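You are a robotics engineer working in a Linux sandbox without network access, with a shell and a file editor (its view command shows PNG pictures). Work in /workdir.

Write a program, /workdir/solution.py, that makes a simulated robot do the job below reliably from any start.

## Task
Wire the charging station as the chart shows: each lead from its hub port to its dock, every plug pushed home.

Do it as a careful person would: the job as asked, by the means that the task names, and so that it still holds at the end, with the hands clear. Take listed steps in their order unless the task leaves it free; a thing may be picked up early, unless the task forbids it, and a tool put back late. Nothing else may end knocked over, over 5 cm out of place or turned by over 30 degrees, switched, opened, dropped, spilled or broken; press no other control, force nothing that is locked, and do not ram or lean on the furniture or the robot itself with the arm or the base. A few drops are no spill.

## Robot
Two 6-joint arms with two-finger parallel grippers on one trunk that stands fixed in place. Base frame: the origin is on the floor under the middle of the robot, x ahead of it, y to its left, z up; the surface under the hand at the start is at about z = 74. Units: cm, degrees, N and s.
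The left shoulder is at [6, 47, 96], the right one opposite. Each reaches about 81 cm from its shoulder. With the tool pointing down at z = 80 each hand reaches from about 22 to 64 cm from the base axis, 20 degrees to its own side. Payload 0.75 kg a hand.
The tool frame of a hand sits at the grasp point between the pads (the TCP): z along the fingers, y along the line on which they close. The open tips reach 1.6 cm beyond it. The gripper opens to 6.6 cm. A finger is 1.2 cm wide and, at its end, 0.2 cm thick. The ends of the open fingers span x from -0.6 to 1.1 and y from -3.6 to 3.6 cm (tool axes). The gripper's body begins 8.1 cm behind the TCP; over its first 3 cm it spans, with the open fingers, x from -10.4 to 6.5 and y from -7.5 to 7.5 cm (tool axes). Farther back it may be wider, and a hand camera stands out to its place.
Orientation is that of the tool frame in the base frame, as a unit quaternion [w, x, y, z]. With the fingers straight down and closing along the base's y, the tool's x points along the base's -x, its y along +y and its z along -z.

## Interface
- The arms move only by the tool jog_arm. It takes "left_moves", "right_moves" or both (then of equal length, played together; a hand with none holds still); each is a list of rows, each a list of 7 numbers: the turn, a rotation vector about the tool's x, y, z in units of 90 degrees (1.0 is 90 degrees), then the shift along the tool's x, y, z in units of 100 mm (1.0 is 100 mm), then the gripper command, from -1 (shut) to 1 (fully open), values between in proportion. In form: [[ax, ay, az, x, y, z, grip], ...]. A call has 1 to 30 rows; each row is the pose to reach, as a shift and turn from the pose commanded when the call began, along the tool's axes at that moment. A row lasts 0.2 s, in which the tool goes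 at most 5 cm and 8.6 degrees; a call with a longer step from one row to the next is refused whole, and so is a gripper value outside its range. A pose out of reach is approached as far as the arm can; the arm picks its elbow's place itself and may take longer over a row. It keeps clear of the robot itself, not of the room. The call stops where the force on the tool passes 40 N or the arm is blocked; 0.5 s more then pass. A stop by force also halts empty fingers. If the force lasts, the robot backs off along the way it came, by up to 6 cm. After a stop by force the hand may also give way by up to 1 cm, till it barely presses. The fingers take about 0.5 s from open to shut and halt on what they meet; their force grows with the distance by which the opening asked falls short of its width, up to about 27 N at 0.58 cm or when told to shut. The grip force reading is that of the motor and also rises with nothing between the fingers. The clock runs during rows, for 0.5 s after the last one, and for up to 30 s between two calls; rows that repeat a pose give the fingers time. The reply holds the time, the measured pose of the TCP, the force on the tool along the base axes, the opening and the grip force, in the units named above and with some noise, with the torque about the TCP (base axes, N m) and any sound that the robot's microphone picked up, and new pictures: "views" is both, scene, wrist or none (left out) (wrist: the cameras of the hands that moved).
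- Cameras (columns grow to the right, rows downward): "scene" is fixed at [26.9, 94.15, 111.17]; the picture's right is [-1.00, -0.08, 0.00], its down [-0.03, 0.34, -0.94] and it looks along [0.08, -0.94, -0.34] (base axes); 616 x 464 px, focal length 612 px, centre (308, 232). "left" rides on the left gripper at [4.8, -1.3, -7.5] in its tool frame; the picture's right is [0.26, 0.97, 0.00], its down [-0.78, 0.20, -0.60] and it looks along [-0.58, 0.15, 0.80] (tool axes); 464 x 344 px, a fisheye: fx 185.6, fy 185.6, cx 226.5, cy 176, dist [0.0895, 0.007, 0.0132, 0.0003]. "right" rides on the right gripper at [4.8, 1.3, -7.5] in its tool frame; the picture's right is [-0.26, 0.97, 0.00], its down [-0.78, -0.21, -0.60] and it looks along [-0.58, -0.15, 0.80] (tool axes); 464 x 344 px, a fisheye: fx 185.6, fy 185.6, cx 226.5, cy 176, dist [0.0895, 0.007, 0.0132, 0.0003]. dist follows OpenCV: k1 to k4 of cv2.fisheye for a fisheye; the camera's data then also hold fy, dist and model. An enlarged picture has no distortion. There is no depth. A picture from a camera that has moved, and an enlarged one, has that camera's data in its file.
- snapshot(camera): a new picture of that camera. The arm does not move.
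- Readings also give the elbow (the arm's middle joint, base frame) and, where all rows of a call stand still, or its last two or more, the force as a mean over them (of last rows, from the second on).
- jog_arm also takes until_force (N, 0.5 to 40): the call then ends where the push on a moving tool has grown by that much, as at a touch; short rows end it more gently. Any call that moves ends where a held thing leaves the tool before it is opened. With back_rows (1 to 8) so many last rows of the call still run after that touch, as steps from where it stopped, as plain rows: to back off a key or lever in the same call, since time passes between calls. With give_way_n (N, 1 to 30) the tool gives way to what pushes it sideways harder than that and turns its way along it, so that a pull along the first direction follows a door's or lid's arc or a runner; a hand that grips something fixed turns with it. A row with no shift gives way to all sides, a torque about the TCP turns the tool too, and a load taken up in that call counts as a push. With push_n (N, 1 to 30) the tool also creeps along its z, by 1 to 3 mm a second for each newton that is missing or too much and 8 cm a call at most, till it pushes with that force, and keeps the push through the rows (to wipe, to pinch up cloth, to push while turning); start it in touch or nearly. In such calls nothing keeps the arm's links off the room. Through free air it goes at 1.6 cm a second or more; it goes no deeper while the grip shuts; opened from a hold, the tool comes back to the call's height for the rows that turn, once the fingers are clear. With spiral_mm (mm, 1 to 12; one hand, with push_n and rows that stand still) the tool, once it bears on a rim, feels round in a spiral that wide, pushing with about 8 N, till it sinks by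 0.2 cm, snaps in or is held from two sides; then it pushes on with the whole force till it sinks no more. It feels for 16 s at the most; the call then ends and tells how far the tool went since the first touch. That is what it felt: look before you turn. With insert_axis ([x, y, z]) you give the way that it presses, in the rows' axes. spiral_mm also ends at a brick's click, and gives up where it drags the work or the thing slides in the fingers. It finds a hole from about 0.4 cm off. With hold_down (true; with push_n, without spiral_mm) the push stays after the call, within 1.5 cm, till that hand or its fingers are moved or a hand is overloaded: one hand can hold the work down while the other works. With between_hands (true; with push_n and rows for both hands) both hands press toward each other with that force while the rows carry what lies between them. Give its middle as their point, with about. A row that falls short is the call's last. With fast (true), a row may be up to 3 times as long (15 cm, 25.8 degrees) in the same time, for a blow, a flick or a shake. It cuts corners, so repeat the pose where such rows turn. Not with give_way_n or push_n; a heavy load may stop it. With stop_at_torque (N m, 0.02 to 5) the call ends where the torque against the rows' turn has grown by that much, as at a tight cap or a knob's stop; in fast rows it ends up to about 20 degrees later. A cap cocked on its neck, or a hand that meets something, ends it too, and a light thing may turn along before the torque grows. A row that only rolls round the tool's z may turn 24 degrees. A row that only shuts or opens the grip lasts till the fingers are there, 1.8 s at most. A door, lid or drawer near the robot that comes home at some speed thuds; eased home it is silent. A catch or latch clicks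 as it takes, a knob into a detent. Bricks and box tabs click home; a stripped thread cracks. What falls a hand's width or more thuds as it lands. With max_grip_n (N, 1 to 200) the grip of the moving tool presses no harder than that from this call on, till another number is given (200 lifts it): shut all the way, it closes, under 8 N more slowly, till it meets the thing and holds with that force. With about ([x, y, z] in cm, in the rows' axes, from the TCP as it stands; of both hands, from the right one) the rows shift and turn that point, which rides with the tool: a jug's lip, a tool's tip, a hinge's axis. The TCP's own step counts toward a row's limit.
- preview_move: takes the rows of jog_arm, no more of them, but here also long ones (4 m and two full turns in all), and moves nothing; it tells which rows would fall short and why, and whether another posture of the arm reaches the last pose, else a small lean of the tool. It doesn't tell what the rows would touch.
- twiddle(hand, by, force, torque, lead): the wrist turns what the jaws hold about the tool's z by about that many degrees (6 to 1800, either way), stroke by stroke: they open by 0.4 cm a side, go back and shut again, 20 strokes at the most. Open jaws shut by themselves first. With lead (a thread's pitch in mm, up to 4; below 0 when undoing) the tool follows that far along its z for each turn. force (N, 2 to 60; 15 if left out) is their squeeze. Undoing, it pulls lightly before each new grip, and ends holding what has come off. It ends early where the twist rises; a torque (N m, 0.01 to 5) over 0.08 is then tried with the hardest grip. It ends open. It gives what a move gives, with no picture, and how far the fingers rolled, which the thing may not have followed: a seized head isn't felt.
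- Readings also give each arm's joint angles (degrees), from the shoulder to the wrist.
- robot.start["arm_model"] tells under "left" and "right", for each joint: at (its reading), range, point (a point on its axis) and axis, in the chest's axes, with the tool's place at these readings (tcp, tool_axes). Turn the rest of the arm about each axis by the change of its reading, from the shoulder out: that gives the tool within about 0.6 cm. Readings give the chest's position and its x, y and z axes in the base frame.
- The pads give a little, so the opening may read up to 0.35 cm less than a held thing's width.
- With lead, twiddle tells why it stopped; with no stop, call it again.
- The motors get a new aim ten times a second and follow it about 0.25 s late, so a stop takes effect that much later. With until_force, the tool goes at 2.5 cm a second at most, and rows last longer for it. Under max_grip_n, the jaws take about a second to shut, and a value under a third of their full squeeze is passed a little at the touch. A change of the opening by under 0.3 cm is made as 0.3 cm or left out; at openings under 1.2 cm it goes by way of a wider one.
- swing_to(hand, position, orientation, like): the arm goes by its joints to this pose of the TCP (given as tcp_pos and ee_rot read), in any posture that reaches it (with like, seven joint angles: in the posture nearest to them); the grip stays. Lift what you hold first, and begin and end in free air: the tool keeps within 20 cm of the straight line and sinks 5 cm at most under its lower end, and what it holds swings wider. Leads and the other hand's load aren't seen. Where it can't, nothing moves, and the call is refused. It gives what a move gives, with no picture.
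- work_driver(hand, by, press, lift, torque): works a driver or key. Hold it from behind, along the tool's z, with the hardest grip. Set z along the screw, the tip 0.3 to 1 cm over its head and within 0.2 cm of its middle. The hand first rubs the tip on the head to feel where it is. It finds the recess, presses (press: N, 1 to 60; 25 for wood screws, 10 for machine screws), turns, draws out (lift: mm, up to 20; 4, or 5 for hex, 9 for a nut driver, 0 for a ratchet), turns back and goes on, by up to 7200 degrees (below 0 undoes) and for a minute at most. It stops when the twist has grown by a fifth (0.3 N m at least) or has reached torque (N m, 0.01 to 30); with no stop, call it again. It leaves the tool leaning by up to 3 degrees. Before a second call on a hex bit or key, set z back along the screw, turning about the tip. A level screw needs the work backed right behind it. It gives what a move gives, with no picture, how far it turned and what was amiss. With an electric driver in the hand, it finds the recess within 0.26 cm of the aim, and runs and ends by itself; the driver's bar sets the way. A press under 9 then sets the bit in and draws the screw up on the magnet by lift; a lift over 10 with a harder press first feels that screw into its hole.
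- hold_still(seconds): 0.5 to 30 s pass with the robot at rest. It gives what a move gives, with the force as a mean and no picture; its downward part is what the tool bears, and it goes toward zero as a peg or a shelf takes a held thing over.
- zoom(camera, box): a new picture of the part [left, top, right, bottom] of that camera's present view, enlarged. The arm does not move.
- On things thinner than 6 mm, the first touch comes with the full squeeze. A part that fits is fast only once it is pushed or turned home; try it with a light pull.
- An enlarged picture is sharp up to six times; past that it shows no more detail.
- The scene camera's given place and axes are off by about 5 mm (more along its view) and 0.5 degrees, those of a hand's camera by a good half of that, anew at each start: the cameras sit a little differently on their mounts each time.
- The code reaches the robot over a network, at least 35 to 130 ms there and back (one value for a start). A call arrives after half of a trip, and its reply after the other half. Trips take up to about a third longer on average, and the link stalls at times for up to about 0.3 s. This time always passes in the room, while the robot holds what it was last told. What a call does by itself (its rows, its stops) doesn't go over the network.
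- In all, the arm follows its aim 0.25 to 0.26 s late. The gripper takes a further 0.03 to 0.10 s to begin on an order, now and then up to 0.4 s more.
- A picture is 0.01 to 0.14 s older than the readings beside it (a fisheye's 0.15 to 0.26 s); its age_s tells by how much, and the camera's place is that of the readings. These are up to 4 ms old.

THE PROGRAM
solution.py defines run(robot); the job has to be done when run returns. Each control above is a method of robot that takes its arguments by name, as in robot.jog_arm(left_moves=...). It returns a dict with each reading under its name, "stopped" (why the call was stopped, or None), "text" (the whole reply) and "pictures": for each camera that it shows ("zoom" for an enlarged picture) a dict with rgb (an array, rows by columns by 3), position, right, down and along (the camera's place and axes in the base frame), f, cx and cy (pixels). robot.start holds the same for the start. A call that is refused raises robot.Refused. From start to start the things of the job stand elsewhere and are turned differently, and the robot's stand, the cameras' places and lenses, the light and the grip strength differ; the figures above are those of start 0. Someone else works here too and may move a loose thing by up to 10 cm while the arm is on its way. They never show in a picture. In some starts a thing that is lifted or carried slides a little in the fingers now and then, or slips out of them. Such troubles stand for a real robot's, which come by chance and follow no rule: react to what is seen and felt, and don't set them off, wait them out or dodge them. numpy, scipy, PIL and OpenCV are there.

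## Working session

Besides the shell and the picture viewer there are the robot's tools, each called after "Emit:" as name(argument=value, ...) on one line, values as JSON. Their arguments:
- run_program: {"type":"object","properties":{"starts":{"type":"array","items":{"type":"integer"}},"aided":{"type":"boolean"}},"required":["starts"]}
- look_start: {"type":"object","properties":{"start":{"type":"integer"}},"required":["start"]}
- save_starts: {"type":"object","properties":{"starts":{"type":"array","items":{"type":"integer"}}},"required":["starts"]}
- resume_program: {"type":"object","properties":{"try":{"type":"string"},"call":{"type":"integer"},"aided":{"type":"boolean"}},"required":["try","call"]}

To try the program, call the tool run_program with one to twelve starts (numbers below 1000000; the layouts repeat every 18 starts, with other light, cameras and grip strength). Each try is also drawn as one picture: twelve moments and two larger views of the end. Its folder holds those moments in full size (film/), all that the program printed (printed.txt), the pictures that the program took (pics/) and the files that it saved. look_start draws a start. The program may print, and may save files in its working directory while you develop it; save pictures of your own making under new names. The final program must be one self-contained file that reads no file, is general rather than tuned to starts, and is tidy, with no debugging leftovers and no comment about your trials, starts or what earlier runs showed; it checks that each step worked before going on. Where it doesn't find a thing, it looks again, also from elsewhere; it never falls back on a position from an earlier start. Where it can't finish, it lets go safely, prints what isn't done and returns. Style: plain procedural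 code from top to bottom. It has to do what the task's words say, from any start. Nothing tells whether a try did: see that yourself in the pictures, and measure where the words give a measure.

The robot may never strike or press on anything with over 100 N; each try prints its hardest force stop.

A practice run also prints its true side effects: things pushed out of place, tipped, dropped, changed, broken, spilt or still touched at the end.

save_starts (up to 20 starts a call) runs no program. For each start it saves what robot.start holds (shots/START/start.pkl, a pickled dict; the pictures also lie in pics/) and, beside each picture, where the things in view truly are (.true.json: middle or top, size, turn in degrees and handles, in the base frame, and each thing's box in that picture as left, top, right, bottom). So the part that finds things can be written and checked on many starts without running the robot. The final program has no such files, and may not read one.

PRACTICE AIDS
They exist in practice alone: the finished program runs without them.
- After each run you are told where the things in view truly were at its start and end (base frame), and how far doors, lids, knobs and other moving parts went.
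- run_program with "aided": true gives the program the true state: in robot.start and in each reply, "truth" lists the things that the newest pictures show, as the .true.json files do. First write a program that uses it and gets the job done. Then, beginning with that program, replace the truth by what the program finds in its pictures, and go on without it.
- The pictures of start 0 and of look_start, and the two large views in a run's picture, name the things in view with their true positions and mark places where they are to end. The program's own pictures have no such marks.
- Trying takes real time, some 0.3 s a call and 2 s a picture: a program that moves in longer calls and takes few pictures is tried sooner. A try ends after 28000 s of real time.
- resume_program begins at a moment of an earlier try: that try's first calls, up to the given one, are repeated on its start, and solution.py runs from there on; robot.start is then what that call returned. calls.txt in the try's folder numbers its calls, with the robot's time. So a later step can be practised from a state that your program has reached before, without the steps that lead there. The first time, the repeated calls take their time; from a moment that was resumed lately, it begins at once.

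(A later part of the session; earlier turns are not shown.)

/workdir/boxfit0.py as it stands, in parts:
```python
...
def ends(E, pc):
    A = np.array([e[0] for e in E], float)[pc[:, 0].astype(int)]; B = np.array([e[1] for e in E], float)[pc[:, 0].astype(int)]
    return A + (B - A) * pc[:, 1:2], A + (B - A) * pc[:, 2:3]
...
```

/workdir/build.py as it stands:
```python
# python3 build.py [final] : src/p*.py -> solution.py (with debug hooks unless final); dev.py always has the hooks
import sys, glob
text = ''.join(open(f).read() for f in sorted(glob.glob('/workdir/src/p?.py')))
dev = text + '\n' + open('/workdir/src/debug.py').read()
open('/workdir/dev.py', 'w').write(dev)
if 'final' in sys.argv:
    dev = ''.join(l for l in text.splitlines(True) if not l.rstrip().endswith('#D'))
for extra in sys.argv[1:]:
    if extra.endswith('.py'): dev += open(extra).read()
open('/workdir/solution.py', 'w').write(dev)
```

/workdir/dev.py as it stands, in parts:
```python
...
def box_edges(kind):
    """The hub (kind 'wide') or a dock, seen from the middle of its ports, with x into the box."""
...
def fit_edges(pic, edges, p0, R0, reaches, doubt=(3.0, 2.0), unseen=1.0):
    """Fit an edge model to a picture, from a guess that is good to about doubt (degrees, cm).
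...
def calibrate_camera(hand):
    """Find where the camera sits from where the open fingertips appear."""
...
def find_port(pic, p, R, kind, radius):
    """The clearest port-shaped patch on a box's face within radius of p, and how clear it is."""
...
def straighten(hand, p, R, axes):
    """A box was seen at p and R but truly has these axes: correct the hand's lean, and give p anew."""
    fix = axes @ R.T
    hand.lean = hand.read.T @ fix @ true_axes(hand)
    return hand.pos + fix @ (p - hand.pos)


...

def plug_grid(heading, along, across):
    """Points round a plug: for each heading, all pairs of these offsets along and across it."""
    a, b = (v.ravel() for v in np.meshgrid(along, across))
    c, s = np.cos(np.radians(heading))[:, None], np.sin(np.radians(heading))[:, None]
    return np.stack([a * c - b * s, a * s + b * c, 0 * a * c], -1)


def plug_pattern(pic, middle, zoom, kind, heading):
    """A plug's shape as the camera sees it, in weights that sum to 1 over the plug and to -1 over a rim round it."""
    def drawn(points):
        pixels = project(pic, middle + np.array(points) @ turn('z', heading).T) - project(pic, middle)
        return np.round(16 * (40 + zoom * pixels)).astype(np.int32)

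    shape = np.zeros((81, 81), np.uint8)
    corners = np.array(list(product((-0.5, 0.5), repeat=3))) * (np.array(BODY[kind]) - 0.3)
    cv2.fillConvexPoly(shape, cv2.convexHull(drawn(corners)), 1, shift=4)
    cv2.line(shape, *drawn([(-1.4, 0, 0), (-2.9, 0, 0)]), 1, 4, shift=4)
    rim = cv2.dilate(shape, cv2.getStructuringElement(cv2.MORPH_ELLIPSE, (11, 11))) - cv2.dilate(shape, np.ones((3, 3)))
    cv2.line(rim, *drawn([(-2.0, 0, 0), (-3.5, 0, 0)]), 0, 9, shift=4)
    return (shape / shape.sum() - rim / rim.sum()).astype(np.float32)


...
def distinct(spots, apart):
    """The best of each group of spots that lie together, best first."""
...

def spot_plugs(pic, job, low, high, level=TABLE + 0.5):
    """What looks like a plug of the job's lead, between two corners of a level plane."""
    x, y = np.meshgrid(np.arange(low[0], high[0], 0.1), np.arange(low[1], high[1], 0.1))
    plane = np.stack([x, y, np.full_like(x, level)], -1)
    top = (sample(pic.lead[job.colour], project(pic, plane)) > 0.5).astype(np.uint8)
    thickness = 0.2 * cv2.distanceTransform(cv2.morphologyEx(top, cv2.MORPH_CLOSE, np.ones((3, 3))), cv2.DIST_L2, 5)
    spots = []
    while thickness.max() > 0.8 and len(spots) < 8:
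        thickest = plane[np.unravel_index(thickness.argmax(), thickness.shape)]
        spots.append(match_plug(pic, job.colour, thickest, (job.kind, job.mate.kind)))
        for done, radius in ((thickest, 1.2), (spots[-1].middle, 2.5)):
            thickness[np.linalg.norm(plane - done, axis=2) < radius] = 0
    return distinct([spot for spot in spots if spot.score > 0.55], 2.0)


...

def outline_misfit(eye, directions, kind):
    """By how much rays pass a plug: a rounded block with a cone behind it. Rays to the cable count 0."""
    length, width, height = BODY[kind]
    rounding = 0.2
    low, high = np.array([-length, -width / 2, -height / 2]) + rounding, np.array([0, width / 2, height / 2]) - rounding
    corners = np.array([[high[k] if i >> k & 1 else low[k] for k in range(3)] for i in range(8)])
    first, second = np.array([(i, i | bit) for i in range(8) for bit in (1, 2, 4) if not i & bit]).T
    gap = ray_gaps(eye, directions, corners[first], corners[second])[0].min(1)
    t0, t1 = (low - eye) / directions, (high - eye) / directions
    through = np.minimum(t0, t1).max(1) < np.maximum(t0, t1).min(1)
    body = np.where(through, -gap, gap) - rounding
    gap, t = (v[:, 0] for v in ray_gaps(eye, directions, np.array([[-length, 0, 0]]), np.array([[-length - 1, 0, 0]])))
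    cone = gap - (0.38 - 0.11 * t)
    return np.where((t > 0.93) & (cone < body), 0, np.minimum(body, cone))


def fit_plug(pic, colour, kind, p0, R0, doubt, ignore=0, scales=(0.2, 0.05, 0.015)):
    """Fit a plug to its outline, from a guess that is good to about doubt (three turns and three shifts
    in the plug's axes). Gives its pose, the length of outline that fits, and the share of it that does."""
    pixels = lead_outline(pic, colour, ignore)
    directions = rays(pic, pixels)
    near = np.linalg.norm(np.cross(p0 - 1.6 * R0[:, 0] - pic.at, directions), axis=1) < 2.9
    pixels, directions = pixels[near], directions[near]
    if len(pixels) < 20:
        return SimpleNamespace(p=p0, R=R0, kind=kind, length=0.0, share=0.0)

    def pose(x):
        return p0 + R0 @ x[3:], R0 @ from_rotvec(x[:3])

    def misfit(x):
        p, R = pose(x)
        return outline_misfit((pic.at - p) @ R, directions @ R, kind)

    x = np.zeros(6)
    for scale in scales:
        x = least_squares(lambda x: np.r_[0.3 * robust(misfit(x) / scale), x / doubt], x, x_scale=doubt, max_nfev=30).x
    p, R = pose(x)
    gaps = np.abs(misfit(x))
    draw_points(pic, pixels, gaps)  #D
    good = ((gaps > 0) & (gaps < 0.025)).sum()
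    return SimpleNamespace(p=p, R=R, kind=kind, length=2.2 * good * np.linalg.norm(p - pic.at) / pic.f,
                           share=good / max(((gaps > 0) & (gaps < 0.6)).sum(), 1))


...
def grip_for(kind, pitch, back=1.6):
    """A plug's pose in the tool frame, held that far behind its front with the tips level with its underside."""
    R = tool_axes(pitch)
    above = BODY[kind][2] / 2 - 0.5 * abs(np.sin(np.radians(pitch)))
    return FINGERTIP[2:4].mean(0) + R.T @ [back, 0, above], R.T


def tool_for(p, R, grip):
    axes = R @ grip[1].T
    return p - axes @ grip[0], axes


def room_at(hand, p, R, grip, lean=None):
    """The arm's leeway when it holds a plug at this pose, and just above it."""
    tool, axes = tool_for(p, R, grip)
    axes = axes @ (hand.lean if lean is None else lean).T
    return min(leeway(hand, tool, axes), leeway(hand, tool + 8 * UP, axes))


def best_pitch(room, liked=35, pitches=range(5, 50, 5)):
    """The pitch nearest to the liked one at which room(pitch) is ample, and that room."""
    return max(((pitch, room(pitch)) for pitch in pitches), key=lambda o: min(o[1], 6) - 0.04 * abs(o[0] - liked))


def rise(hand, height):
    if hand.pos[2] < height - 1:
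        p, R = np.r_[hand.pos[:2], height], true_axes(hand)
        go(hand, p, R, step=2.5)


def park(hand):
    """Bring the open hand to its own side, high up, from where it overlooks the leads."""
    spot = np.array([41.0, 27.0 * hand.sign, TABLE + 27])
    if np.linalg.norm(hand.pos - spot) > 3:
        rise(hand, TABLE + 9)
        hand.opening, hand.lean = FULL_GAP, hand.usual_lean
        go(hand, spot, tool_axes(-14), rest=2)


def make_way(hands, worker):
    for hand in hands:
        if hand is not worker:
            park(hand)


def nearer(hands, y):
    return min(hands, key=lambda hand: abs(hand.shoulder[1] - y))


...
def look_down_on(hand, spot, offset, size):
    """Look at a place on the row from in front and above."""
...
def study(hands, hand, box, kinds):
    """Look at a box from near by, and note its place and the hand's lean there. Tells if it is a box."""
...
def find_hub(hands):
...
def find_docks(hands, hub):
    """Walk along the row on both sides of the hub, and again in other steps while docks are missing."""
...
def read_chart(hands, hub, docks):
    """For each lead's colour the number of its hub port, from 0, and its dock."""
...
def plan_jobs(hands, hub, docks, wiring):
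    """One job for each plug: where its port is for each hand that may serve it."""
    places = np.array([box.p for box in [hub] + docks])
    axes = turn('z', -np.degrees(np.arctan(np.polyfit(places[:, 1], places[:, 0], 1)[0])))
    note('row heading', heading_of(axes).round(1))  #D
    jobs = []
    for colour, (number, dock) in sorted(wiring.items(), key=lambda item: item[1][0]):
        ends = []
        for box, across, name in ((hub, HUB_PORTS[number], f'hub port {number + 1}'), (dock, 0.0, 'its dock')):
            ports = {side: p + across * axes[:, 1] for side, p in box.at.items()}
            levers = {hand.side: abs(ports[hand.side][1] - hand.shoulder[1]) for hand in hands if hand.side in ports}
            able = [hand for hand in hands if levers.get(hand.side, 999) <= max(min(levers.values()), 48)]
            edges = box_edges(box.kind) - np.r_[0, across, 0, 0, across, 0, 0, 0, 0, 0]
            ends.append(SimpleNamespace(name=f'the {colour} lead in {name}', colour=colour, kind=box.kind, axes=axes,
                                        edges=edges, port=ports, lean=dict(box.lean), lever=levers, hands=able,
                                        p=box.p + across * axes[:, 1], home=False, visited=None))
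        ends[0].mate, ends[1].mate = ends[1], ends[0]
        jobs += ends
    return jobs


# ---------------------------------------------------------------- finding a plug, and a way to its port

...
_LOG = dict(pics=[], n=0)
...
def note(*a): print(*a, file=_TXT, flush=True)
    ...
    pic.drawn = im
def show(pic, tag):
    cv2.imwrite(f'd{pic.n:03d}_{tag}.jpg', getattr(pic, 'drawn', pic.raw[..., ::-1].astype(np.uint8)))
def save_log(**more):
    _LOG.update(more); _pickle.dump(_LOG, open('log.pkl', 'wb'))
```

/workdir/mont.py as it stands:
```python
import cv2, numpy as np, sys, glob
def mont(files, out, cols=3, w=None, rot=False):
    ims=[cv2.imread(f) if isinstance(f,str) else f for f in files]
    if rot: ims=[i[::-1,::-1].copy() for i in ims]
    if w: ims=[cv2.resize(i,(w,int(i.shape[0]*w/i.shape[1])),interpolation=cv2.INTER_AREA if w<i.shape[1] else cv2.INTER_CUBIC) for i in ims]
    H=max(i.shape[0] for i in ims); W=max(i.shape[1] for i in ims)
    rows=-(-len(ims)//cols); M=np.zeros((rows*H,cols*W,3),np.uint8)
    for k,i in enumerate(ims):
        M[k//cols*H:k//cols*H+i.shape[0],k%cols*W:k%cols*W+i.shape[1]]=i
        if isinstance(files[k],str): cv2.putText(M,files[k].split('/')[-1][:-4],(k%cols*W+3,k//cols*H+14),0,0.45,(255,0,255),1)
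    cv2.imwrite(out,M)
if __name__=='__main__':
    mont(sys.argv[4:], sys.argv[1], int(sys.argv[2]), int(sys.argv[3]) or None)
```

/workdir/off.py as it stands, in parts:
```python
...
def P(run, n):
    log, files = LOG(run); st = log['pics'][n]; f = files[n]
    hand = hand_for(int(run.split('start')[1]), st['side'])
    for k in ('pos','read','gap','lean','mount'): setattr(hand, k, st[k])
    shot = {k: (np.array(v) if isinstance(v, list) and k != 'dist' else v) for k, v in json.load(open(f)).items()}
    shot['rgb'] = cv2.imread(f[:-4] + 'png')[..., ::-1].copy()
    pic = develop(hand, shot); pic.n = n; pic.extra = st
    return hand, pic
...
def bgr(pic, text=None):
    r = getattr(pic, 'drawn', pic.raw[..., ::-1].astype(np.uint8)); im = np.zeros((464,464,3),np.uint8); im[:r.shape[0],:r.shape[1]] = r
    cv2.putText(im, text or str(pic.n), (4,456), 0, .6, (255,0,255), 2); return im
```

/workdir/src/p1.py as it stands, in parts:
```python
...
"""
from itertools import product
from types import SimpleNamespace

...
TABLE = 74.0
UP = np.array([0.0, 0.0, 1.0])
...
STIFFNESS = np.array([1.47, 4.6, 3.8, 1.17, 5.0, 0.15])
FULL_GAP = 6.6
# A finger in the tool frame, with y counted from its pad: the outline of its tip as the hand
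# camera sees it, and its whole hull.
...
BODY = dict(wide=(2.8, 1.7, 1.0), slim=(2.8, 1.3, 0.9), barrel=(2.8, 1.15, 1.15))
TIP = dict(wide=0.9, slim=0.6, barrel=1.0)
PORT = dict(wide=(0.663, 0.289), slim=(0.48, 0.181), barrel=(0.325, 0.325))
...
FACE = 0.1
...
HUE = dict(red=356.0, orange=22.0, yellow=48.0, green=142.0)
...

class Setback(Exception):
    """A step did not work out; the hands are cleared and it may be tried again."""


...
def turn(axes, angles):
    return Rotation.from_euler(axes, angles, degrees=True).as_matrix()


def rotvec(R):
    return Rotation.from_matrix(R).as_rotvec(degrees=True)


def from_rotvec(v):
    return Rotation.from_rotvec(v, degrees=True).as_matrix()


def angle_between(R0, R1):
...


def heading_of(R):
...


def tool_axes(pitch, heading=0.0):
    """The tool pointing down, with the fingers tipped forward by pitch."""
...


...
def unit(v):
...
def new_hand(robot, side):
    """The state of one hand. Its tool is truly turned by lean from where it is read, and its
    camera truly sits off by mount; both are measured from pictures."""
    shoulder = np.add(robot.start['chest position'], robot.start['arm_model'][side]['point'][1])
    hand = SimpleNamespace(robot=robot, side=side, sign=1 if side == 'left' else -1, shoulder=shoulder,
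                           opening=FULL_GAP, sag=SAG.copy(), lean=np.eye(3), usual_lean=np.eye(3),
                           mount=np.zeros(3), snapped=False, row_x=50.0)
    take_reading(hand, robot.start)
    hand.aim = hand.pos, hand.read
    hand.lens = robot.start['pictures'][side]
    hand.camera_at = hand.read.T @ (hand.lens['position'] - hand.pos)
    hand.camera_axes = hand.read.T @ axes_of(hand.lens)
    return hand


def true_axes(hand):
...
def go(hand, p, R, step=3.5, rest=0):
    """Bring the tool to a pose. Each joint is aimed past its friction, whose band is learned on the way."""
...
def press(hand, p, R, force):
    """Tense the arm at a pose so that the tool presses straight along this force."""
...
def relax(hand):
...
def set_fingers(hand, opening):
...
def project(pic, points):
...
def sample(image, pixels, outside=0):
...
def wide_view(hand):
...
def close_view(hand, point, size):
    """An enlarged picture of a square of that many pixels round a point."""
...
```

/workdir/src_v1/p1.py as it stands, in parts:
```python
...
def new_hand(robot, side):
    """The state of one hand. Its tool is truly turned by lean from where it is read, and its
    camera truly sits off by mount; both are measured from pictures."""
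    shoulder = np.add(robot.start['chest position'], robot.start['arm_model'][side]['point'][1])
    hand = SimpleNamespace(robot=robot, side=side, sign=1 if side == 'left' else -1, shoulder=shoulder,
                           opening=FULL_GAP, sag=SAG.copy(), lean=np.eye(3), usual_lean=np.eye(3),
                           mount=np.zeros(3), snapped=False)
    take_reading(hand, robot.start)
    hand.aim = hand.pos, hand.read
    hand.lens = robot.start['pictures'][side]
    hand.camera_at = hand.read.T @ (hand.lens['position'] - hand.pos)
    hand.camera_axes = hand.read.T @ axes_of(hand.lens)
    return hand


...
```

```bash
cd /workdir && python3 - <<'E'
def sub(f,a,b,n=1):
    s=open(f).read(); assert s.count(a)>=1,(f,a); open(f,'w').write(s.replace(a,b) if n==0 else s.replace(a,b,n))
sub('src/p1.py',"mount=np.zeros(3), snapped=False, row_x=50.0)","mount=np.zeros(3), snapped=False)\n    hand.perch = np.array([40.0, 29.0 * hand.sign, TABLE + 31])")
sub('src/p1.py',"TIP = dict(","BODY.update({kind + ' on edge': (length, height, width) for kind, (length, width, height) in BODY.items() if width > height})\nTIP = dict(")
sub('src/p3.py',"def spot_plugs(pic, job, low, high, level=TABLE + 0.5):","def spot_plugs(pic, job, low, high, level):")
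sub('src/p4.py','''    spot = np.array([41.0, 27.0 * hand.sign, TABLE + 27])
    if np.linalg.norm(hand.pos - spot) > 3:
        rise(hand, TABLE + 9)
        hand.opening, hand.lean = FULL_GAP, hand.usual_lean
        go(hand, spot, tool_axes(-14), rest=2)
''','''    if np.linalg.norm(hand.pos - hand.perch) > 3:
        rise(hand, TABLE + 9)
        hand.opening, hand.lean = FULL_GAP, hand.usual_lean
        go(hand, hand.perch, tool_axes(-5), rest=2)
''')
sub('src/p4.py',"p=box.p + across * axes[:, 1], home=False, visited=None))","p=box.p + across * axes[:, 1], home=False, user=None, tries=0, spots=[],\n                                        relay_places=None))")
sub('src/p4.py',"liked=35","liked=30")
s=open('src/p4.py').read()
a=s.index('# ---------------------------------------------------------------- finding a plug')
open('src/p4.py','w').write(s[:a])
open('src/p5.py','w').write('''# ---------------------------------------------------------------- where a plug can be taken

def lying_at(plug):
    return np.r_[plug.p[:2], TABLE + 0.5], turn('z', heading_of(plug.R))


def direct_route(job, p, R):
    """A hand and pitch that can take a plug from this pose to its port, if there are any."""
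    routes = []
    for hand in job.hands:
        def room(pitch):
            grip = grip_for(job.kind, pitch)
            return min(room_at(hand, p, R, grip), room_at(hand, job.port[hand.side], job.axes, grip, job.lean[hand.side]) + 1)

        pitch, spare = best_pitch(room)
        if spare > 2:
            routes.append(SimpleNamespace(hand=hand, pitch=pitch, place=None, merit=min(spare, 6) - job.lever[hand.side] / 4))
    return max(routes, key=lambda route: route.merit, default=None)


def table_route(hands, job, p, R, places):
    """A hand and pitch that can take a plug from this pose to one of these (cost, place) on the table."""
    routes = []
    for hand, pitch in product(hands, range(-25, 50, 10)):
        grip = grip_for(job.kind, pitch)
        spare = room_at(hand, p, R, grip)
        for cost, place in sorted(places, key=lambda choice: choice[0]) if spare > 0 else []:
            if room_at(hand, place, job.axes, grip) > 3:
                merit = min(spare, 6) - 10 * cost - 0.04 * abs(pitch - 25)
                routes.append(SimpleNamespace(hand=hand, pitch=pitch, place=place, merit=merit))
                break
    return max(routes, key=lambda route: route.merit, default=None)


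def clutter(pic, p, R, along, across, colours):
    """The share of a level patch, given round a plug's pose, that is covered by these leads."""
    a, b = (v.reshape(1, -1, 1) for v in np.meshgrid(along, across))
    return sample(np.any([pic.lead[colour] for colour in colours], 0), project(pic, p + a * R[:, 0] + b * R[:, 1])).mean()


def rate_places(views, job, places, start):
    """What it costs to lay a plug at each place: other leads there, its lead's other plug, and the way."""
    others, rated = [colour for colour in HUE if colour != job.colour], []
    for place in places:
        if not job.mate.home or np.linalg.norm(place - job.mate.p) < 32:
            pic = min(views, key=lambda pic: np.linalg.norm(pic.at - place))
            cost = (8 * clutter(pic, place, job.axes, np.arange(-5, 2, 0.25), np.arange(-3, 3.1, 0.25), others)
                    + 3 * clutter(pic, place, job.axes, np.arange(-8, 3, 0.25), np.arange(-5, 5.1, 0.25), others)
                    + sum(np.exp(-(np.linalg.norm(spot.p - place) / 6) ** 2) for spot in job.spots
                          if np.linalg.norm(spot.p - start) > 4))
            rated.append((cost + 0.01 * np.linalg.norm(place - start), place))
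    return rated


def table_places(jobs):
    """Places on the table in front of the row, up to a little beyond its ends."""
    ports = np.array([job.p for job in jobs])
    return [np.array([ports[:, 0].mean() - back, y, TABLE + 0.5]) for back in (6, 9, 12)
            for y in np.arange(ports[:, 1].min() - 15, ports[:, 1].max() + 16, 2.5)]


def in_loop(job, p, margin):
    """Whether the job's lead, once it is in both its ports, would lie on or round this place."""
    low, high = sorted([job.p[1], job.mate.p[1]])
    return low - margin < p[1] < high + margin and p[0] > job.p[0] - 20 - margin


def route_to_port(hands, jobs, views, job, plug):
    """Straight to the port if one hand can do that, or else to a place from where one can."""
    route = direct_route(job, *lying_at(plug))
    if route is None or plug.on_edge:
        if job.relay_places is None:
            job.relay_places = [place for place in table_places(jobs) if abs(place[1] - job.p[1]) < 32
                                and all(direct_route(job, place + [1, side, 0], job.axes) for side in (-2, 2))]
        route = table_route(hands, job, *lying_at(plug), rate_places(views, job, job.relay_places, plug.p))
    return route


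def route_aside(hands, jobs, views, job, plug):
    """To a place outside the loops of the leads that are still to be laid."""
    others = [other for other in jobs if other.colour != job.colour and not other.home]
    places = [(cost + sum(in_loop(other, place, 7.5) for other in others), place)
              for cost, place in rate_places(views, job, table_places(jobs), plug.p)]
    return table_route(hands, job, *lying_at(plug), places)


# ---------------------------------------------------------------- finding plugs

def note_plugs(jobs, views):
    """Give each job what looks like the loose plugs of its lead, the likeliest for its own first."""
    for lead in zip(jobs[::2], jobs[1::2]):
        seated = [job.p - [1.4, 0, 0] for job in lead if job.home]
        spots = []
        for pic in views if len(seated) < 2 else []:
            low, high = (lead[0].p[0] - 30, pic.at[1] - 38), (lead[0].p[0] + 8, pic.at[1] + 38)
            spots += [spot for spot in spot_plugs(pic, lead[0], low, high, TABLE + 0.5)
                      if all(np.linalg.norm(np.cross(unit(spot.middle - pic.at), p - pic.at)) > 3 for p in seated)]
        spots = distinct(spots, 3.5)
        for job in lead:
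            job.spots = sorted(spots, key=lambda spot: spot.match[job.mate.kind] - spot.match[job.kind] - 2 * min(spot.score, 0.68))
        if spots: note('spots', lead[0].colour, [(g.middle[:2].round().tolist(), round(heading_of(g.R)), [round(float(v), 2) for v in g.match.values()]) for g in lead[0].spots])  #D
    for pic in views: show(pic, 'leads')  #D


def identify(pic, wanted, near, radius):
    """The plug of a wanted job that lies within radius of near; its outline tells which it is."""
    job, doubt = wanted[0], np.array([6, 8, 15, 1, 1, 0.8])
    found = []
    for spot in spot_plugs(pic, job, near - radius, near + radius, near[2])[:3]:
        fits = []
        for end, on_edge in product((job, job.mate), (False, True)):
            shape = end.kind + ' on edge' * on_edge
            if shape in BODY and not (on_edge and max(fit.share for fit in fits) > 0.8):
                fits.append(fit_plug(pic, job.colour, shape, spot.p, spot.R, doubt, pic.finger[1] | pic.finger[-1]))
                fits[-1].job, fits[-1].on_edge = end, on_edge
        note('   fits', round(float(spot.score), 2), [(f.shape, round(f.length, 1), round(f.share, 2)) for f in fits], [(f.p.round(2), rotvec(f.R).round()) for f in fits if f.length == max(g.length for g in fits)][0])  #D
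        best = max(fits, key=lambda fit: fit.length - 1.5 * fit.on_edge)
        if best.length > 3.5 and any(best.job is end for end in wanted):
            found.append(best)
    return min(found, key=lambda plug: np.linalg.norm(middle_of(plug) - near) - 0.5 * plug.length, default=None)


def middle_of(plug):
    return plug.p - 1.4 * plug.R[:, 0]


def examine(hands, wanted, spot, router):
    """Look at a spot from near by. If a wanted plug lies there, gives it, as seen by the hand
    that is to take it, and its route."""
    plug, looker = SimpleNamespace(p=spot.p, R=spot.R, job=wanted[0], on_edge=False), None
    for _ in range(3):
        route = router(plug.job, plug) if plug else None
        if route is None:
            break
        if route.hand is looker:
            return plug, route
        looker = route.hand
        make_way(hands, looker)
        rise(looker, TABLE + 8)
        looker.opening, looker.lean = FULL_GAP, looker.usual_lean
        p, R = lying_at(plug)
        go(looker, *tool_for(p + 8 * UP, R, grip_for(plug.job.kind, route.pitch)), rest=2)
        pic = close_view(looker, p - 1.4 * R[:, 0], 190)
        plug = identify(pic, wanted, p - 1.4 * R[:, 0], 6)
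        show(pic, 'plug')  #D
    return None


def find_plug(hands, jobs, job, router):
    """Examine the spots that may be the job's plug; if none is, look over the table from other places."""
    middle = np.mean([other.p for other in jobs], 0)
    for back, y, pitch in ((None, 0, 0), (10, 0, 0), (8, 42, 10), (8, -42, 10), (18, 20, -10), (18, -20, -10), (4, 15, 25), (4, -15, 25)):
        if back:
            hand = nearer(hands, middle[1] + y)
            make_way(hands, hand)
            rise(hand, TABLE + 9)
            go(hand, [middle[0] - back, middle[1] + y, TABLE + 20], tool_axes(pitch), rest=2)
            note_plugs(jobs, [wide_view(hand)])
        for spot in job.spots[:2]:
            found = examine(hands, [job], spot, router)
            if found:
                return found
    raise Setback('the plug was not found within reach')


# ---------------------------------------------------------------- picking up and putting down

def choose_hold(pic, plug, backs):
    """How far behind its front to take a plug, and how much room to leave on its left and right,
    so that the fingers stay clear of other leads."""
    _, width, height = BODY[plug.shape]
    level, others = turn('z', heading_of(plug.R)), [colour for colour in HUE if colour != plug.job.colour]
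    floor, top = plug.p - (height / 2 - 0.25) * UP, plug.p + (height / 2 + 0.25) * UP

    def crowding(choice):
        back, left, right = choice
        along = np.linspace(-0.9, 0.8, 9) - back
        lanes = sum(clutter(pic, floor, level, along, side * np.arange(width / 2 + 0.1, width / 2 + room + 0.45, 0.1), others) * (room + 0.35)
                    for side, room in ((1, left), (-1, right)))
        over = clutter(pic, top, level, along, np.linspace(-0.5, 0.5, 7) * width, others)
        return lanes + over + 0.03 * abs(back - 1.7) - 0.02 * (left + right)

    choice = min(product(backs, (0.25, 0.45, 0.8), (0.25, 0.45, 0.8)), key=crowding)
    note('   grip', choice, round(crowding(choice), 2))  #D
    return choice


def take_hold(hand, plug, pitch, backs=(1.1, 1.4, 1.7, 2.0, 2.3)):
    """Lower the fingers round a plug and shut them. Gives the plug's pose in the tool frame."""
    hand.opening = BODY[plug.shape][1] + 2.2
    for _ in range(3):
        p, R = tool_for(plug.p, turn('z', heading_of(plug.R)), grip_for(plug.shape, pitch))
        go(hand, p + 2.8 * UP, R, step=2.5, rest=2)
        pic = close_view(hand, middle_of(plug), 130)
        guess, plug = plug, identify(pic, [plug.job], middle_of(plug), 4)
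        show(pic, 'near')  #D
        if plug is None:
            raise Setback('the plug is no longer where it was seen')
        if np.linalg.norm(plug.p - guess.p) < 1.2 and angle_between(plug.R, guess.R) < 15:
            break
    back, left, right = choose_hold(pic, plug, backs)
    level = turn('z', heading_of(plug.R))
    grip = grip_for(plug.shape, pitch, back)
    p, R = tool_for(plug.p + (left - right) / 2 * level[:, 1], level, grip)
    hand.opening = BODY[plug.shape][1] + left + right
    go(hand, p + 1.6 * UP, R, step=0.5)
    go(hand, p + 0.7 * UP, R, step=1)
    go(hand, p, R, step=0.4)
    note('   down', (hand.pos - p).round(2), hand.force)  #D
    if hand.pos[2] > p[2] + 0.2:
        relax(hand)
    set_fingers(hand, 0)
    check_hold(hand)
    tilt = np.degrees(np.arcsin(-plug.R[2, 0]))
    return plug, (grip[0], grip[1] @ turn('y', tilt))


def check_hold(hand):
    if hand.squeeze < 8 or hand.gap < 0.3:
        raise Setback('the plug is not in the fingers')


def pitch_of(grip):
    return np.degrees(np.arctan2(grip[1][2, 0], -grip[1][0, 0]))


def measure_grip(hand, job, grip, pic):
    """Where the plug sits in the fingers. The pads fix its side position and two of its turns."""
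    R = true_axes(hand)
    fits = []
    for slide, tilt in ((0, 0), (0.5, 0), (-0.5, 0), (0, 15), (0, -15)):
        if all(fit.share < 0.6 for fit in fits):
            axes = R @ tool_axes(pitch_of(grip) + tilt).T
            fits.append(fit_plug(pic, job.colour, job.kind, hand.pos + R @ (grip[0] * [1, 0, 1]) + slide * axes[:, 0], axes,
                                 np.array([0.7, 5, 0.7, 0.4, 0.04, 0.25]), pic.finger[-hand.sign]))
    plug = max(fits, key=lambda fit: fit.length)
    grip = R.T @ (plug.p - hand.pos), R.T @ plug.R
    note('   held', grip[0].round(2), Rotation.from_matrix(tool_axes(0) @ grip[1]).as_euler('ZYX', degrees=True).round(1), round(plug.length, 1), round(plug.share, 2), hand.gap, hand.squeeze, len(fits))  #D
    return grip if plug.length > 2.5 else None


def pick(hand, plug, pitch):
    """Take a plug off the table. Gives the plug as last seen, its grip, and whether that is fit for plugging in."""
    plug, grip = take_hold(hand, plug, pitch)
    if hand.gap > BODY[plug.shape][1] + 0.15:
        raise Setback('more than the plug is in the fingers')
    go(hand, hand.pos + 5 * UP - 1.0 * turn('z', heading_of(plug.R))[:, 0], true_axes(hand), step=2, rest=2)
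    check_hold(hand)
    if plug.on_edge or hand.gap < BODY[plug.shape][1] - 0.28:
        return plug, grip, False
    pic = close_view(hand, hand.pos + true_axes(hand) @ (grip[0] - 1.6 * grip[1][:, 0]), 100)
    measured = measure_grip(hand, plug.job, grip, pic)
    show(pic, 'held')  #D
    return plug, measured or grip, measured is not None and abs(pitch_of(measured) - pitch) < 15


def put_down(hand, job, grip, place):
    """Lay the held plug on the table. One that is held by its flat sides is tipped over as it is let go."""
    axes, height = job.axes, 0.0
    if hand.gap < BODY[job.kind][1] - 0.28:
        ways = [job.axes @ turn('x', roll) for roll in (40, -40)[::1 if job.tries % 2 else -1]]
        axes, height = max(ways, key=lambda R: min(room_at(hand, place, R, grip), 3)), 0.7
    go(hand, *tool_for(place + 5 * UP, job.axes, grip), step=3)
    go(hand, *tool_for(place + 2 * UP, axes, grip), step=1.5)
    go(hand, *tool_for(place + height * UP, axes, grip), step=0.7)
    note('   put', place.round(1), (hand.pos - tool_for(place, axes, grip)[0]).round(2), hand.force)  #D
    let_go(hand)


def let_go(hand):
    relax(hand)
    set_fingers(hand, min(hand.gap + 1.3, FULL_GAP))
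    go(hand, hand.pos + [-1, 0, 6], true_axes(hand), step=1.5)


# ---------------------------------------------------------------- plugging in

def sight_port(hand, job, grip, radius):
    """Measure the port and the held plug in one picture. Gives the grip, and the line of sight to the port."""
    check_hold(hand)
    port = job.port[hand.side]
    held = hand.pos + true_axes(hand) @ (grip[0] - 3 * grip[1][:, 0])
    eye = hand.pos + true_axes(hand) @ hand.camera_at
    pic = close_view(hand, eye + unit(port + UP - eye) + unit(held - eye), 140)
    grip = measure_grip(hand, job, grip, pic)
    spot, clear = find_port(pic, port, job.axes, job.kind, radius)
    fits = [fit_edges(pic, job.edges, start, job.axes, (8, 5, 3, 2), doubt=(0.6, 0.5), unseen=0.05) for start in (spot, port)]
    p, R, score = max(fits, key=lambda fit: fit[2])
    fit_edges(pic, job.edges, p, R, (2,), doubt=(.01, .001)); show(pic, 'port', port=port, grip=grip, axes=job.axes)  #D
    note('   port', (p - port).round(2), rotvec(R @ job.axes.T).round(1), [round(f[2], 2) for f in fits], round(clear, 1), (spot - p).round(2))  #D
    if grip is None:
        raise Setback('the plug sits askew in the fingers')
    if score > 0.4:
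        job.port[hand.side] = straighten(hand, p, R, job.axes)
    return grip, unit(p - pic.at)


def depth_in(hand, job, grip):
    """How far the held plug's tip is beyond the face of its box."""
    return job.axes[:, 0] @ (hand.pos + true_axes(hand) @ grip[0] - job.port[hand.side]) + TIP[job.kind] - FACE


def drive_home(hand, job, grip):
    """Push along the port with rising force until the plug snaps in, or proves to stand on the face.
    What the waist cannot give is made up for by pushing outward from the shoulder."""
    axes, depths = true_axes(hand), []
    reach = job.port[hand.side] - hand.shoulder
    hand.snapped = False
    for force in (3, 6, 9, 12, 15, 18, 20, 22, 24, 26, 28, 30, 32):
        outward = np.sign(reach[1]) * max(force * abs(reach[1]) - WAIST_TORQUE, 0) / reach[0]
        press(hand, hand.pos + 0.1 * job.axes[:, 0], axes, job.axes @ [force, outward, 0])
        depths.append(depth_in(hand, job, grip))
        note('      f', force, round(depths[-1], 2), standoff(hand, job, grip)[1:].round(2), hand.force, hand.gap)  #D
        stalled = len(depths) > 2 and depths[-1] < depths[-3] + 0.05
        if hand.snapped or stalled and depths[-1] < 0.28 or depths[-1] > TIP[job.kind] + 0.6:
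            break
    return depths[-1]


def plug_in(hand, job, grip):
    """Line the held plug up with its port and push it in; after a miss, look again and aim anew.
    Tells whether it snapped home."""
    def tool_at(gap, y=0.0, z=0.0):
        return tool_for(job.port[hand.side] + job.axes @ [FACE - TIP[job.kind] - gap, y, z], job.axes, grip)

    aside, bias = -hand.sign, np.zeros(3)
    hand.lean = job.lean[hand.side]
    go(hand, *tool_at(5.5, 0.8 * aside, 3.0), step=3)
    go(hand, *tool_at(3.4, 0.7 * aside, 0.5), step=1.5, rest=2)
    grip, _ = sight_port(hand, job, grip, 1.8)
    for nudge in np.array([(0, 0), (0, 0), (0, 1), (0, -1), (1, 0), (-1, 0), (0, 2), (0, -2)]) * 0.13:
        go(hand, *tool_at(2.0, 0.4 * aside, 0.05), step=1, rest=2)
        grip, sight = sight_port(hand, job, grip, 0.6)
        y, z = bias[1:] + nudge
        job.user = hand
        for gap in (1.2, 0.7, 0.35, 0.12, -0.1):
            go(hand, *tool_at(gap - bias[0], y, z), step=1)
            note('      at', gap, round(depth_in(hand, job, grip), 2), standoff(hand, job, grip)[1:].round(2))  #D
        depth = drive_home(hand, job, grip)
        note('   RESULT', job.colour, job.kind, hand.side, 'snap' if hand.snapped else 'stuck' if depth > 0.28 else 'miss', round(depth, 2))  #D
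        if hand.snapped or depth > 0.28:
            return hand.snapped
        bias = job.axes.T @ sight / (job.axes[:, 0] @ sight) * np.clip(depth, -0.3, 0.3)
        relax(hand)
        go(hand, *tool_at(1.0, y, z), step=0.7)
        go(hand, *tool_at(3.0, 0.7 * aside, 0.4), step=1.5)
    raise Setback('the plug did not find its port')


def inspect(hands, job):
    """Look at a port from above. Gives the plug in it, if there is one, with how far it stands out."""
    hand = job.user
    make_way(hands, hand)
    rise(hand, TABLE + 8)
    hand.lean, hand.opening = job.lean[hand.side], FULL_GAP
    port = job.port[hand.side]
    pic = look_down_on(hand, port - [2.5, 0, 0], [1, 0, 6.5], 170)
    return seated_plug(pic, job, port)


def seated_plug(pic, job, port):
    plug = identify(pic, [job], port - [1.4, 0, 0], 2.5)
    show(pic, 'inspect', port=port, axes=job.axes)  #D
    if plug is None or np.abs(plug.p - port)[1:].max() > 1.2 or angle_between(plug.R, job.axes) > 15:
        return None
    p, R, score = max((fit_edges(pic, job.edges, plug.p + [out, 0, 0], job.axes, (8, 5, 3, 2), doubt=(1.5, 0.3))
                       for out in (-0.1, 0.3, 0.7)), key=lambda fit: fit[2])
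    fit_edges(pic, job.edges, p, R, (2,), doubt=(.01, .001))  #D
    seated = fit_plug(pic, job.colour, job.kind, plug.p, plug.R, np.array([3, 3, 3, 0.3, 0.3, 0.3]), pic.finger[1] | pic.finger[-1])  #D
    sight, off = R.T @ unit(plug.p - pic.at), R.T @ (plug.p - p)
    plug.out = FACE - (off[0] - sight[0] * off[2] / sight[2])
    note('   inspect', job.colour, job.kind, (p - port).round(2), round(score, 2), off.round(2), 'out', round(plug.out, 2)); show(pic, 'inspect', port=port, axes=job.axes)  #D
    return plug if plug.out < TIP[job.kind] + 0.2 else None


def push_again(hand, plug):
    """Take a plug that stands out of its port by its neck, and push it home."""
    job = plug.job
    pitch, _ = best_pitch(lambda pitch: room_at(hand, plug.p, job.axes, grip_for(job.kind, pitch)))
    _, grip = take_hold(hand, plug, pitch, backs=(2.0,) if job.tries % 2 else (3.5,))
    drive_home(hand, job, grip)
    job.home = hand.snapped
    let_go(hand)


# ---------------------------------------------------------------- the job

def survey(hands):
    for hand in hands:
        for spot in ([30, 33 * hand.sign, TABLE + 24], [34, 42 * hand.sign, TABLE + 20]):
            go(hand, spot, tool_axes(-8), rest=2)
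            if calibrate_camera(hand):
                break
    hub = find_hub(hands)
    for hand in hands:
        hand.perch = np.array([hub.p[0] - 10, hub.p[1] + 29 * hand.sign, TABLE + 31])
    for hand in hands:
        if hand.side not in hub.at and abs(hub.p[1] - hand.shoulder[1]) < 55:
            study(hands, hand, hub, ['wide'])
    docks = find_docks(hands, hub)
    for hand in hands:
        leans = [rotvec(box.lean[hand.side]) for box in [hub] + docks if hand.side in box.lean]
        hand.usual_lean = from_rotvec(np.mean(leans or [np.zeros(3)], 0))
        note('leans', hand.side, np.round(leans, 1).tolist())  #D
    return plan_jobs(hands, hub, docks, read_chart(hands, hub, docks))


def in_the_way(jobs, job, checked):
    """Loose plugs of other leads over which the job's lead would be laid, the farthest from the hub first."""
    spots = [(other, spot) for other in jobs if other.colour != job.colour and not other.home and other.tries < MOST_TRIES
             for spot in other.spots[:1] if spot.score > 0.6 and in_loop(job, spot.middle, 4.5)
             and all(colour != other.colour or np.linalg.norm(spot.p - p) > 2.5 for colour, p in checked)]
    middle = np.mean([other.p[1] for other in jobs])
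    return sorted(spots, key=lambda item: -abs(item[1].p[1] - middle))


def next_job(jobs, checked):
    """Finish a lead that is begun; else begin the one that has the least way to go and the least in its way."""
    def way(job):
        return 0 if job.home else np.linalg.norm(job.spots[0].p - job.p) if job.spots else 70

    def effort(job):
        lead = way(job) + way(job.mate) + 15 * len(in_the_way(jobs, job, checked)) - 500 * job.mate.home
        return lead + 0.01 * (way(job) + 25 * (job.kind == 'wide'))

    return min((job for job in jobs if not job.home and job.tries < MOST_TRIES), key=effort, default=None)


def work_on(hands, jobs, views, job, checked):
    """One step toward getting the job's plug home: clear its way, bring it nearer, or plug it in."""
    if job.user:
        plug = inspect(hands, job)
        if plug is None:
            job.user = None
        elif plug.out < 0.1:
            job.home = True
        else:
            push_again(job.user, plug)
        return

    for other, spot in in_the_way(jobs, job, checked):
        found = examine(hands, [end for end in (other, other.mate) if not end.home], spot, partial(route_aside, hands, jobs, views))
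        if found and in_loop(job, middle_of(found[0]), 5.5):
            plug, route = found
            note('aside', plug.job.colour, plug.shape, route.hand.side, route.pitch, plug.p.round(1), round(heading_of(plug.R)), '->', route.place.round(1))  #D
            plug, grip, _ = pick(route.hand, plug, route.pitch)
            put_down(route.hand, plug.job, grip, route.place)
            return
        checked.append((other.colour, spot.p))

    plug, route = find_plug(hands, jobs, job, partial(route_to_port, hands, jobs, views))
    note('route', route.hand.side, route.pitch, plug.shape, plug.p.round(1), round(heading_of(plug.R)), '->', route.place)  #D
    plug, grip, sound = pick(route.hand, plug, route.pitch)
    if sound and route.place is None:
        job.home = plug_in(route.hand, job, grip)
        let_go(route.hand)
    else:
        place = np.array([min(plug.p[0], job.p[0] - 6), plug.p[1], TABLE + 0.5])
        put_down(route.hand, job, grip, place if route.place is None else route.place)


def recover(hands):
    """After a setback: lower whatever is held to the table, let go and lift the hands clear."""
    for hand in hands:
        for attempt in range(3):
            try:
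                if hand.opening == 0:
                    at_row = hand.pos[0] > hand.perch[0] + 5.5
                    if hand.squeeze > 8 and hand.pos[2] > TABLE + 2.5 and not at_row and attempt == 0:
                        go(hand, np.r_[hand.pos[:2], TABLE + 2.2], true_axes(hand), step=1)
                    let_go(hand)
                park(hand)
                break
            except (Setback, hand.robot.Refused) as trouble:
                print('While clearing the', hand.side, 'hand:', trouble)


def connect_all(hands, jobs):
    checked = []
    while not all(job.home or job.tries >= MOST_TRIES for job in jobs):
        job = next_job(jobs, checked)
        try:
            make_way(hands, None)
            views = [wide_view(hand) for hand in hands]
            note_plugs(jobs, views)
            job = next_job(jobs, checked)
            note('JOB', job.name, job.tries, clock())  #D
            work_on(hands, jobs, views, job, checked)
        except (Setback, hands[0].robot.Refused) as trouble:
            print(f'{job.name}: {trouble}')
            note('SETBACK', trouble)  #D
            recover(hands)
        job.tries += 1


def check_all(hands, jobs):
    """Look at every plug that went home; one that has come out again is open once more."""
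    for job in sorted((job for job in jobs if job.home), key=lambda job: job.p[1]):
        try:
            plug = inspect(hands, job)
            job.home = plug is not None and plug.out < 0.25
        except (Setback, hands[0].robot.Refused) as trouble:
            print(f'{job.name}: {trouble}')
            recover(hands)
    return all(job.home for job in jobs)


def run(robot):
    hands = [new_hand(robot, side) for side in ('left', 'right')]
    jobs = None
    for _ in range(3):
        try:
            jobs = jobs or survey(hands)
        except (Setback, robot.Refused) as trouble:
            print('Survey:', trouble)
            recover(hands)
    if jobs is None:
        print('Not done: no lead is connected, as the station could not be made out.')
        save_log()  #D
        return

    for _ in range(3):
        connect_all(hands, jobs)
        if check_all(hands, jobs):
            break
    recover(hands)
    missing = [job.name for job in jobs if not job.home]
    print('Not done: ' + '; '.join(missing) if missing else 'All plugs are home.')
    note('END', missing, clock()); save_log()  #D
''')
sub('src/p1.py',"from itertools import product\n","from functools import partial\nfrom itertools import product\n")
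sub('src/p1.py',"FULL_GAP = 6.6\n","WAIST_TORQUE = 1000.0\nFULL_GAP = 6.6\n")
sub('src/p1.py',"\n\nclass Setback","\nMOST_TRIES = 10\n\n\nclass Setback")
s=open('src/p3.py').read()
a=s.index('def plug_grid'); b=s.index('def plug_pattern')
s=s[:a]+s[b:]
s=s.replace('def fit_plug(pic, colour, kind, p0, R0, doubt, ignore=0, scales=(0.2, 0.05, 0.015)):','def fit_plug(pic, colour, shape, p0, R0, doubt, ignore):').replace('kind=kind','shape=shape').replace('directions @ R, kind)','directions @ R, shape)').replace('def outline_misfit(eye, directions, kind):','def outline_misfit(eye, directions, shape):').replace('length, width, height = BODY[kind]','length, width, height = BODY[shape]').replace('for scale in scales:','for scale in (0.2, 0.05, 0.015):')
open('src/p3.py','w').write(s)
s=open('src/debug.py').read()
s=s.replace('''def show(pic, tag):
''','''import time as _time
_T0 = _time.time()
def clock():
    save_log()
    if _LOG['t'] > LIMIT: raise SystemExit
    return f"t={_LOG['t']} real={_time.time() - _T0:.0f} cpu={_time.process_time():.0f}"
LIMIT = 1300
def standoff(hand, job, grip): return job.axes.T @ (hand.pos + true_axes(hand) @ grip[0] - job.port[hand.side])
def show(pic, tag, **more):
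    pic.state.update(more)
    if _TXT is None: return
    note('   [pic', pic.n, tag + ']') if tag in ('plug', 'near', 'port', 'inspect') else None
''')
open('src/debug.py','w').write(s)
E
python3 build.py; python3 -m pyflakes dev.py 2>/dev/null | head; sed -n 1,13p runs/022_start0/notes.txt; grep inspect runs/022_start0/notes.txt; ls runs/022_start0/d*inspect*
```

```text
mount left [ 0.13 -0.36 -0.18] 1.0
mount right [ 0.2  -0.13  0.13] 1.0
study left wide [49.1   5.21 75.93] [-3.   1.4  4. ] 1.0 14.8
study right wide [50.33  4.63 76.81] [ 0.2 -2.8 -3.9] 0.98 14.2
study left barrel [49.26 25.06 76.05] [-3.3  0.6  4.6] 0.98 12.7
study left slim [49.47 39.26 76.41] [-2.2 -0.5 -0.7] 0.85 12.3
study right barrel [ 50.44 -14.92  76.48] [-1.4 -1.7 -3. ] 1.0 4.8
study right slim [ 49.95 -29.4   76.63] [0.4 1.3 0.5] 0.94 16.5
leans left [[-0.2, -1.4, 4.9], [0.5, -0.6, 5.7], [-1.8, -0.2, 5.5]]
leans right [[-2.6, 2.8, -2.9], [-2.9, 1.7, -1.7], [-2.3, 0.4, -1.5]]
chart [('red', 1, -15), ('orange', 3, -29), ('yellow', 2, 25), ('green', 0, 40)] [0.92 0.92 0.91 0.9 ]
row heading 0.7
JOB the green lead in hub port 1 63.0
   inspect green wide [0.16 0.24 0.16] 0.46 [ 0.09 -0.04  0.01] 0.4 0.06
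   inspect green wide [0.13 0.23 0.13] 0.47 [ 0.1  -0.04  0.01] 0.4 0.08
   inspect green wide [0.17 0.23 0.14] 0.47 [-0.89 -0.21 -0.02] 3.0 0.3
   inspect green wide [0.13 0.24 0.15] 0.48 [-0.9  -0.21 -0.02] 2.6 0.26
   inspect green wide [0.14 0.2  0.16] 0.34 [ 0.1   0.04 -0.06] 12.2 1.0
   inspect green slim [ 0.07 -0.21 -0.07] 0.85 [-0.39  0.   -0.  ] 0.3 0.05
   inspect green slim [ 0.05 -0.21 -0.06] 0.83 [-0.39  0.   -0.  ] 0.4 0.06
   inspect green slim [ 0.1  -0.25  0.53] 0.61 [-0.37  0.   -0.09] 4.6 0.45
   inspect green slim [-0.02 -0.24  0.69] 0.65 [-0.37 -0.04 -0.05] 5.4 0.51
   inspect green slim [-0.02 -0.2   0.7 ] 0.63 [-0.37 -0.1  -0.07] 5.3 0.51
   inspect red wide [0.16 0.14 0.08] 0.57 [-0.63 -0.03 -0.01] 0.2 0.07
   inspect red wide [-0.17 -0.17  0.59] 0.32 [-0.21  0.2  -0.05] 5.6 0.48
   inspect yellow wide [0.01 0.15 0.05] 0.56 [ 0.01 -0.01  0.01] 0.1 0.02
   inspect yellow wide [-0.01  0.14  0.04] 0.59 [-0.08  0.    0.01] 0.3 0.08
   inspect yellow wide [-0.03  0.16  0.08] 0.45 [ 0.15  0.03 -0.06] 12.7 1.0
   inspect orange wide [-0.05  0.08  0.02] 0.39 [-0.3  0.  -0. ] 0.0 0.0
   inspect orange wide [ 0.53 -0.12 -0.55] 0.26 [-0.26 -0.    0.  ] 0.2 0.04
   inspect orange slim [-0.47 -0.65 -0.41] 0.71 [ 0.07  0.03 -0.03] 11.3 1.0
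runs/022_start0/d022_inspect.jpg
runs/022_start0/d023_inspect.jpg
runs/022_start0/d031_inspect.jpg
runs/022_start0/d032_inspect.jpg
runs/022_start0/d040_inspect.jpg
runs/022_start0/d048_inspect.jpg
runs/022_start0/d049_inspect.jpg
runs/022_start0/d057_inspect.jpg
runs/022_start0/d058_inspect.jpg
runs/022_start0/d060_inspect.jpg
runs/022_start0/d075_inspect.jpg
runs/022_start0/d083_inspect.jpg
runs/022_start0/d109_inspect.jpg
runs/022_start0/d110_inspect.jpg
runs/022_start0/d118_inspect.jpg
runs/022_start0/d162_inspect.jpg
runs/022_start0/d175_inspect.jpg
runs/022_start0/d185_inspect.jpg
```

```bash
cd /workdir && sed -i '/^    seated = fit_plug.*#D$/d' src/p5.py && python3 build.py && cat > u12.py <<'E'
from off import *
run='022_start0'
KIND=dict(red='barrel',yellow='barrel',green='slim',orange='slim')
def JJ(c,wide,across=0):
    a=SimpleNamespace(colour=c,kind='wide'); b=SimpleNamespace(colour=c,kind=KIND[c]); a.mate,b.mate=b,a
    j=a if wide else b; j.axes=turn('z',.7); j.edges=box_edges(j.kind)-np.r_[0,across,0,0,across,0,0,0,0,0]; return j
if __name__=='__main__':
  ims=[]
  for n,c,w,ac,port in [(22,'green',1,6,(49.4,11,76.2)),(31,'green',1,6,(49.4,11,76.2)),(40,'green',1,6,(49.4,11,76.2)),(48,'green',0,0,(49.4,40,76.3)),(57,'green',0,0,(49.4,40,76.3)),(58,'green',0,0,(49.4,40,76.3)),(60,'green',0,0,(49.4,40,76.3)),(83,'red',1,2,(49.4,7,76.2)),(118,'yellow',1,-2,(49.4,3,76.2)),(185,'orange',0,0,(50,-30,76.4))]:
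    hand,pic=P(run,n); print(n); t=time.time()
    r=seated_plug(pic,JJ(c,w,ac),np.array(port,float)); print('  ->',r and r.out, round(time.time()-t,1)); ims.append(bgr(pic))
  mont(ims,'v/a.png',5,320)
E
python3 u12.py
```

```text
22
   fits 0.82 [('wide', 9.7, 1.0), ('slim', 6.9, 0.92)] (array([48.64, 11.08, 75.23]), array([ 1., -0., -4.]))
   inspect green wide [-0.86  0.25 -0.9 ] 0.16 [ 0.1  -0.16 -0.08] out 0.06
  -> 0.05833142767571903 0.6
31
   fits 0.84 [('wide', 10.6, 1.0), ('slim', 6.0, 0.68)] (array([48.66, 11.58, 75.2 ]), array([ 1., -1., -2.]))
   inspect green wide [-0.84  0.43 -0.93] 0.16 [ 0.1   0.14 -0.08] out 0.06
  -> 0.05695042663540599 0.6
40
   fits 0.91 [('wide', 12.1, 1.0), ('slim', 7.2, 0.74)] (array([49.62, 11.82, 76.09]), array([-1., -0.,  1.]))
   inspect green wide [ 0.07  0.77 -0.01] 0.34 [ 0.15  0.05 -0.1 ] out 0.06
  -> 0.0583629209095812 0.6
48
   fits 0.9 [('slim', 11.9, 1.0), ('wide', 5.0, 0.41)] (array([48.01, 40.55, 74.5 ]), array([-1., -1., 31.]))
  -> None 0.4
57
   fits 0.97 [('slim', 10.5, 1.0), ('wide', 3.6, 0.34)] (array([49.56, 39.76, 76.39]), array([0., 1., 0.]))
   inspect green slim [ 0.21 -0.28  0.65] 0.62 [ 0.01  0.04 -0.56] out 0.51
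  -> 0.5136707343539929 0.6
58
   fits 0.97 [('slim', 10.8, 1.0), ('wide', 3.9, 0.36)] (array([49.56, 39.75, 76.4 ]), array([0., 1., 1.]))
   inspect green slim [ 0.04 -0.26  0.88] 0.65 [ 0.21  0.01 -0.76] out 0.47
  -> 0.46526810608069236 0.6
60
   fits 0.95 [('slim', 10.6, 1.0), ('wide', 3.8, 0.35)] (array([49.54, 39.73, 76.42]), array([0., 0., 1.]))
   inspect green slim [ 0.09 -0.29  0.15] 0.61 [ 0.05  0.01 -0.03] out 0.06
  -> 0.06302418058372461 0.6
83
   fits 0.95 [('wide', 12.7, 1.0), ('barrel', 4.9, 0.5)] (array([49.61,  7.82, 76.05]), array([ 0., -0.,  0.]))
   inspect red wide [ 0.08  0.77 -0.06] 0.42 [ 0.13  0.04 -0.09] out 0.06
  -> 0.05964564246517756 0.6
118
   fits 0.94 [('wide', 12.7, 1.0), ('barrel', 5.3, 0.54)] (array([49.58,  3.77, 76.02]), array([1., 0., 1.]))
   inspect yellow wide [-0.    0.73 -0.09] 0.45 [ 0.18  0.03 -0.1 ] out 0.01
  -> 0.010973002519163846 0.6
185
   fits 0.86 [('slim', 11.4, 1.0), ('wide', 5.8, 0.47)] (array([ 50.38, -29.48,  76.47]), array([ 2., -0., -2.]))
   inspect orange slim [0.26 0.5  0.14] 0.71 [ 0.11  0.03 -0.07] out 0.06
  -> 0.05827391923041421 0.7
```

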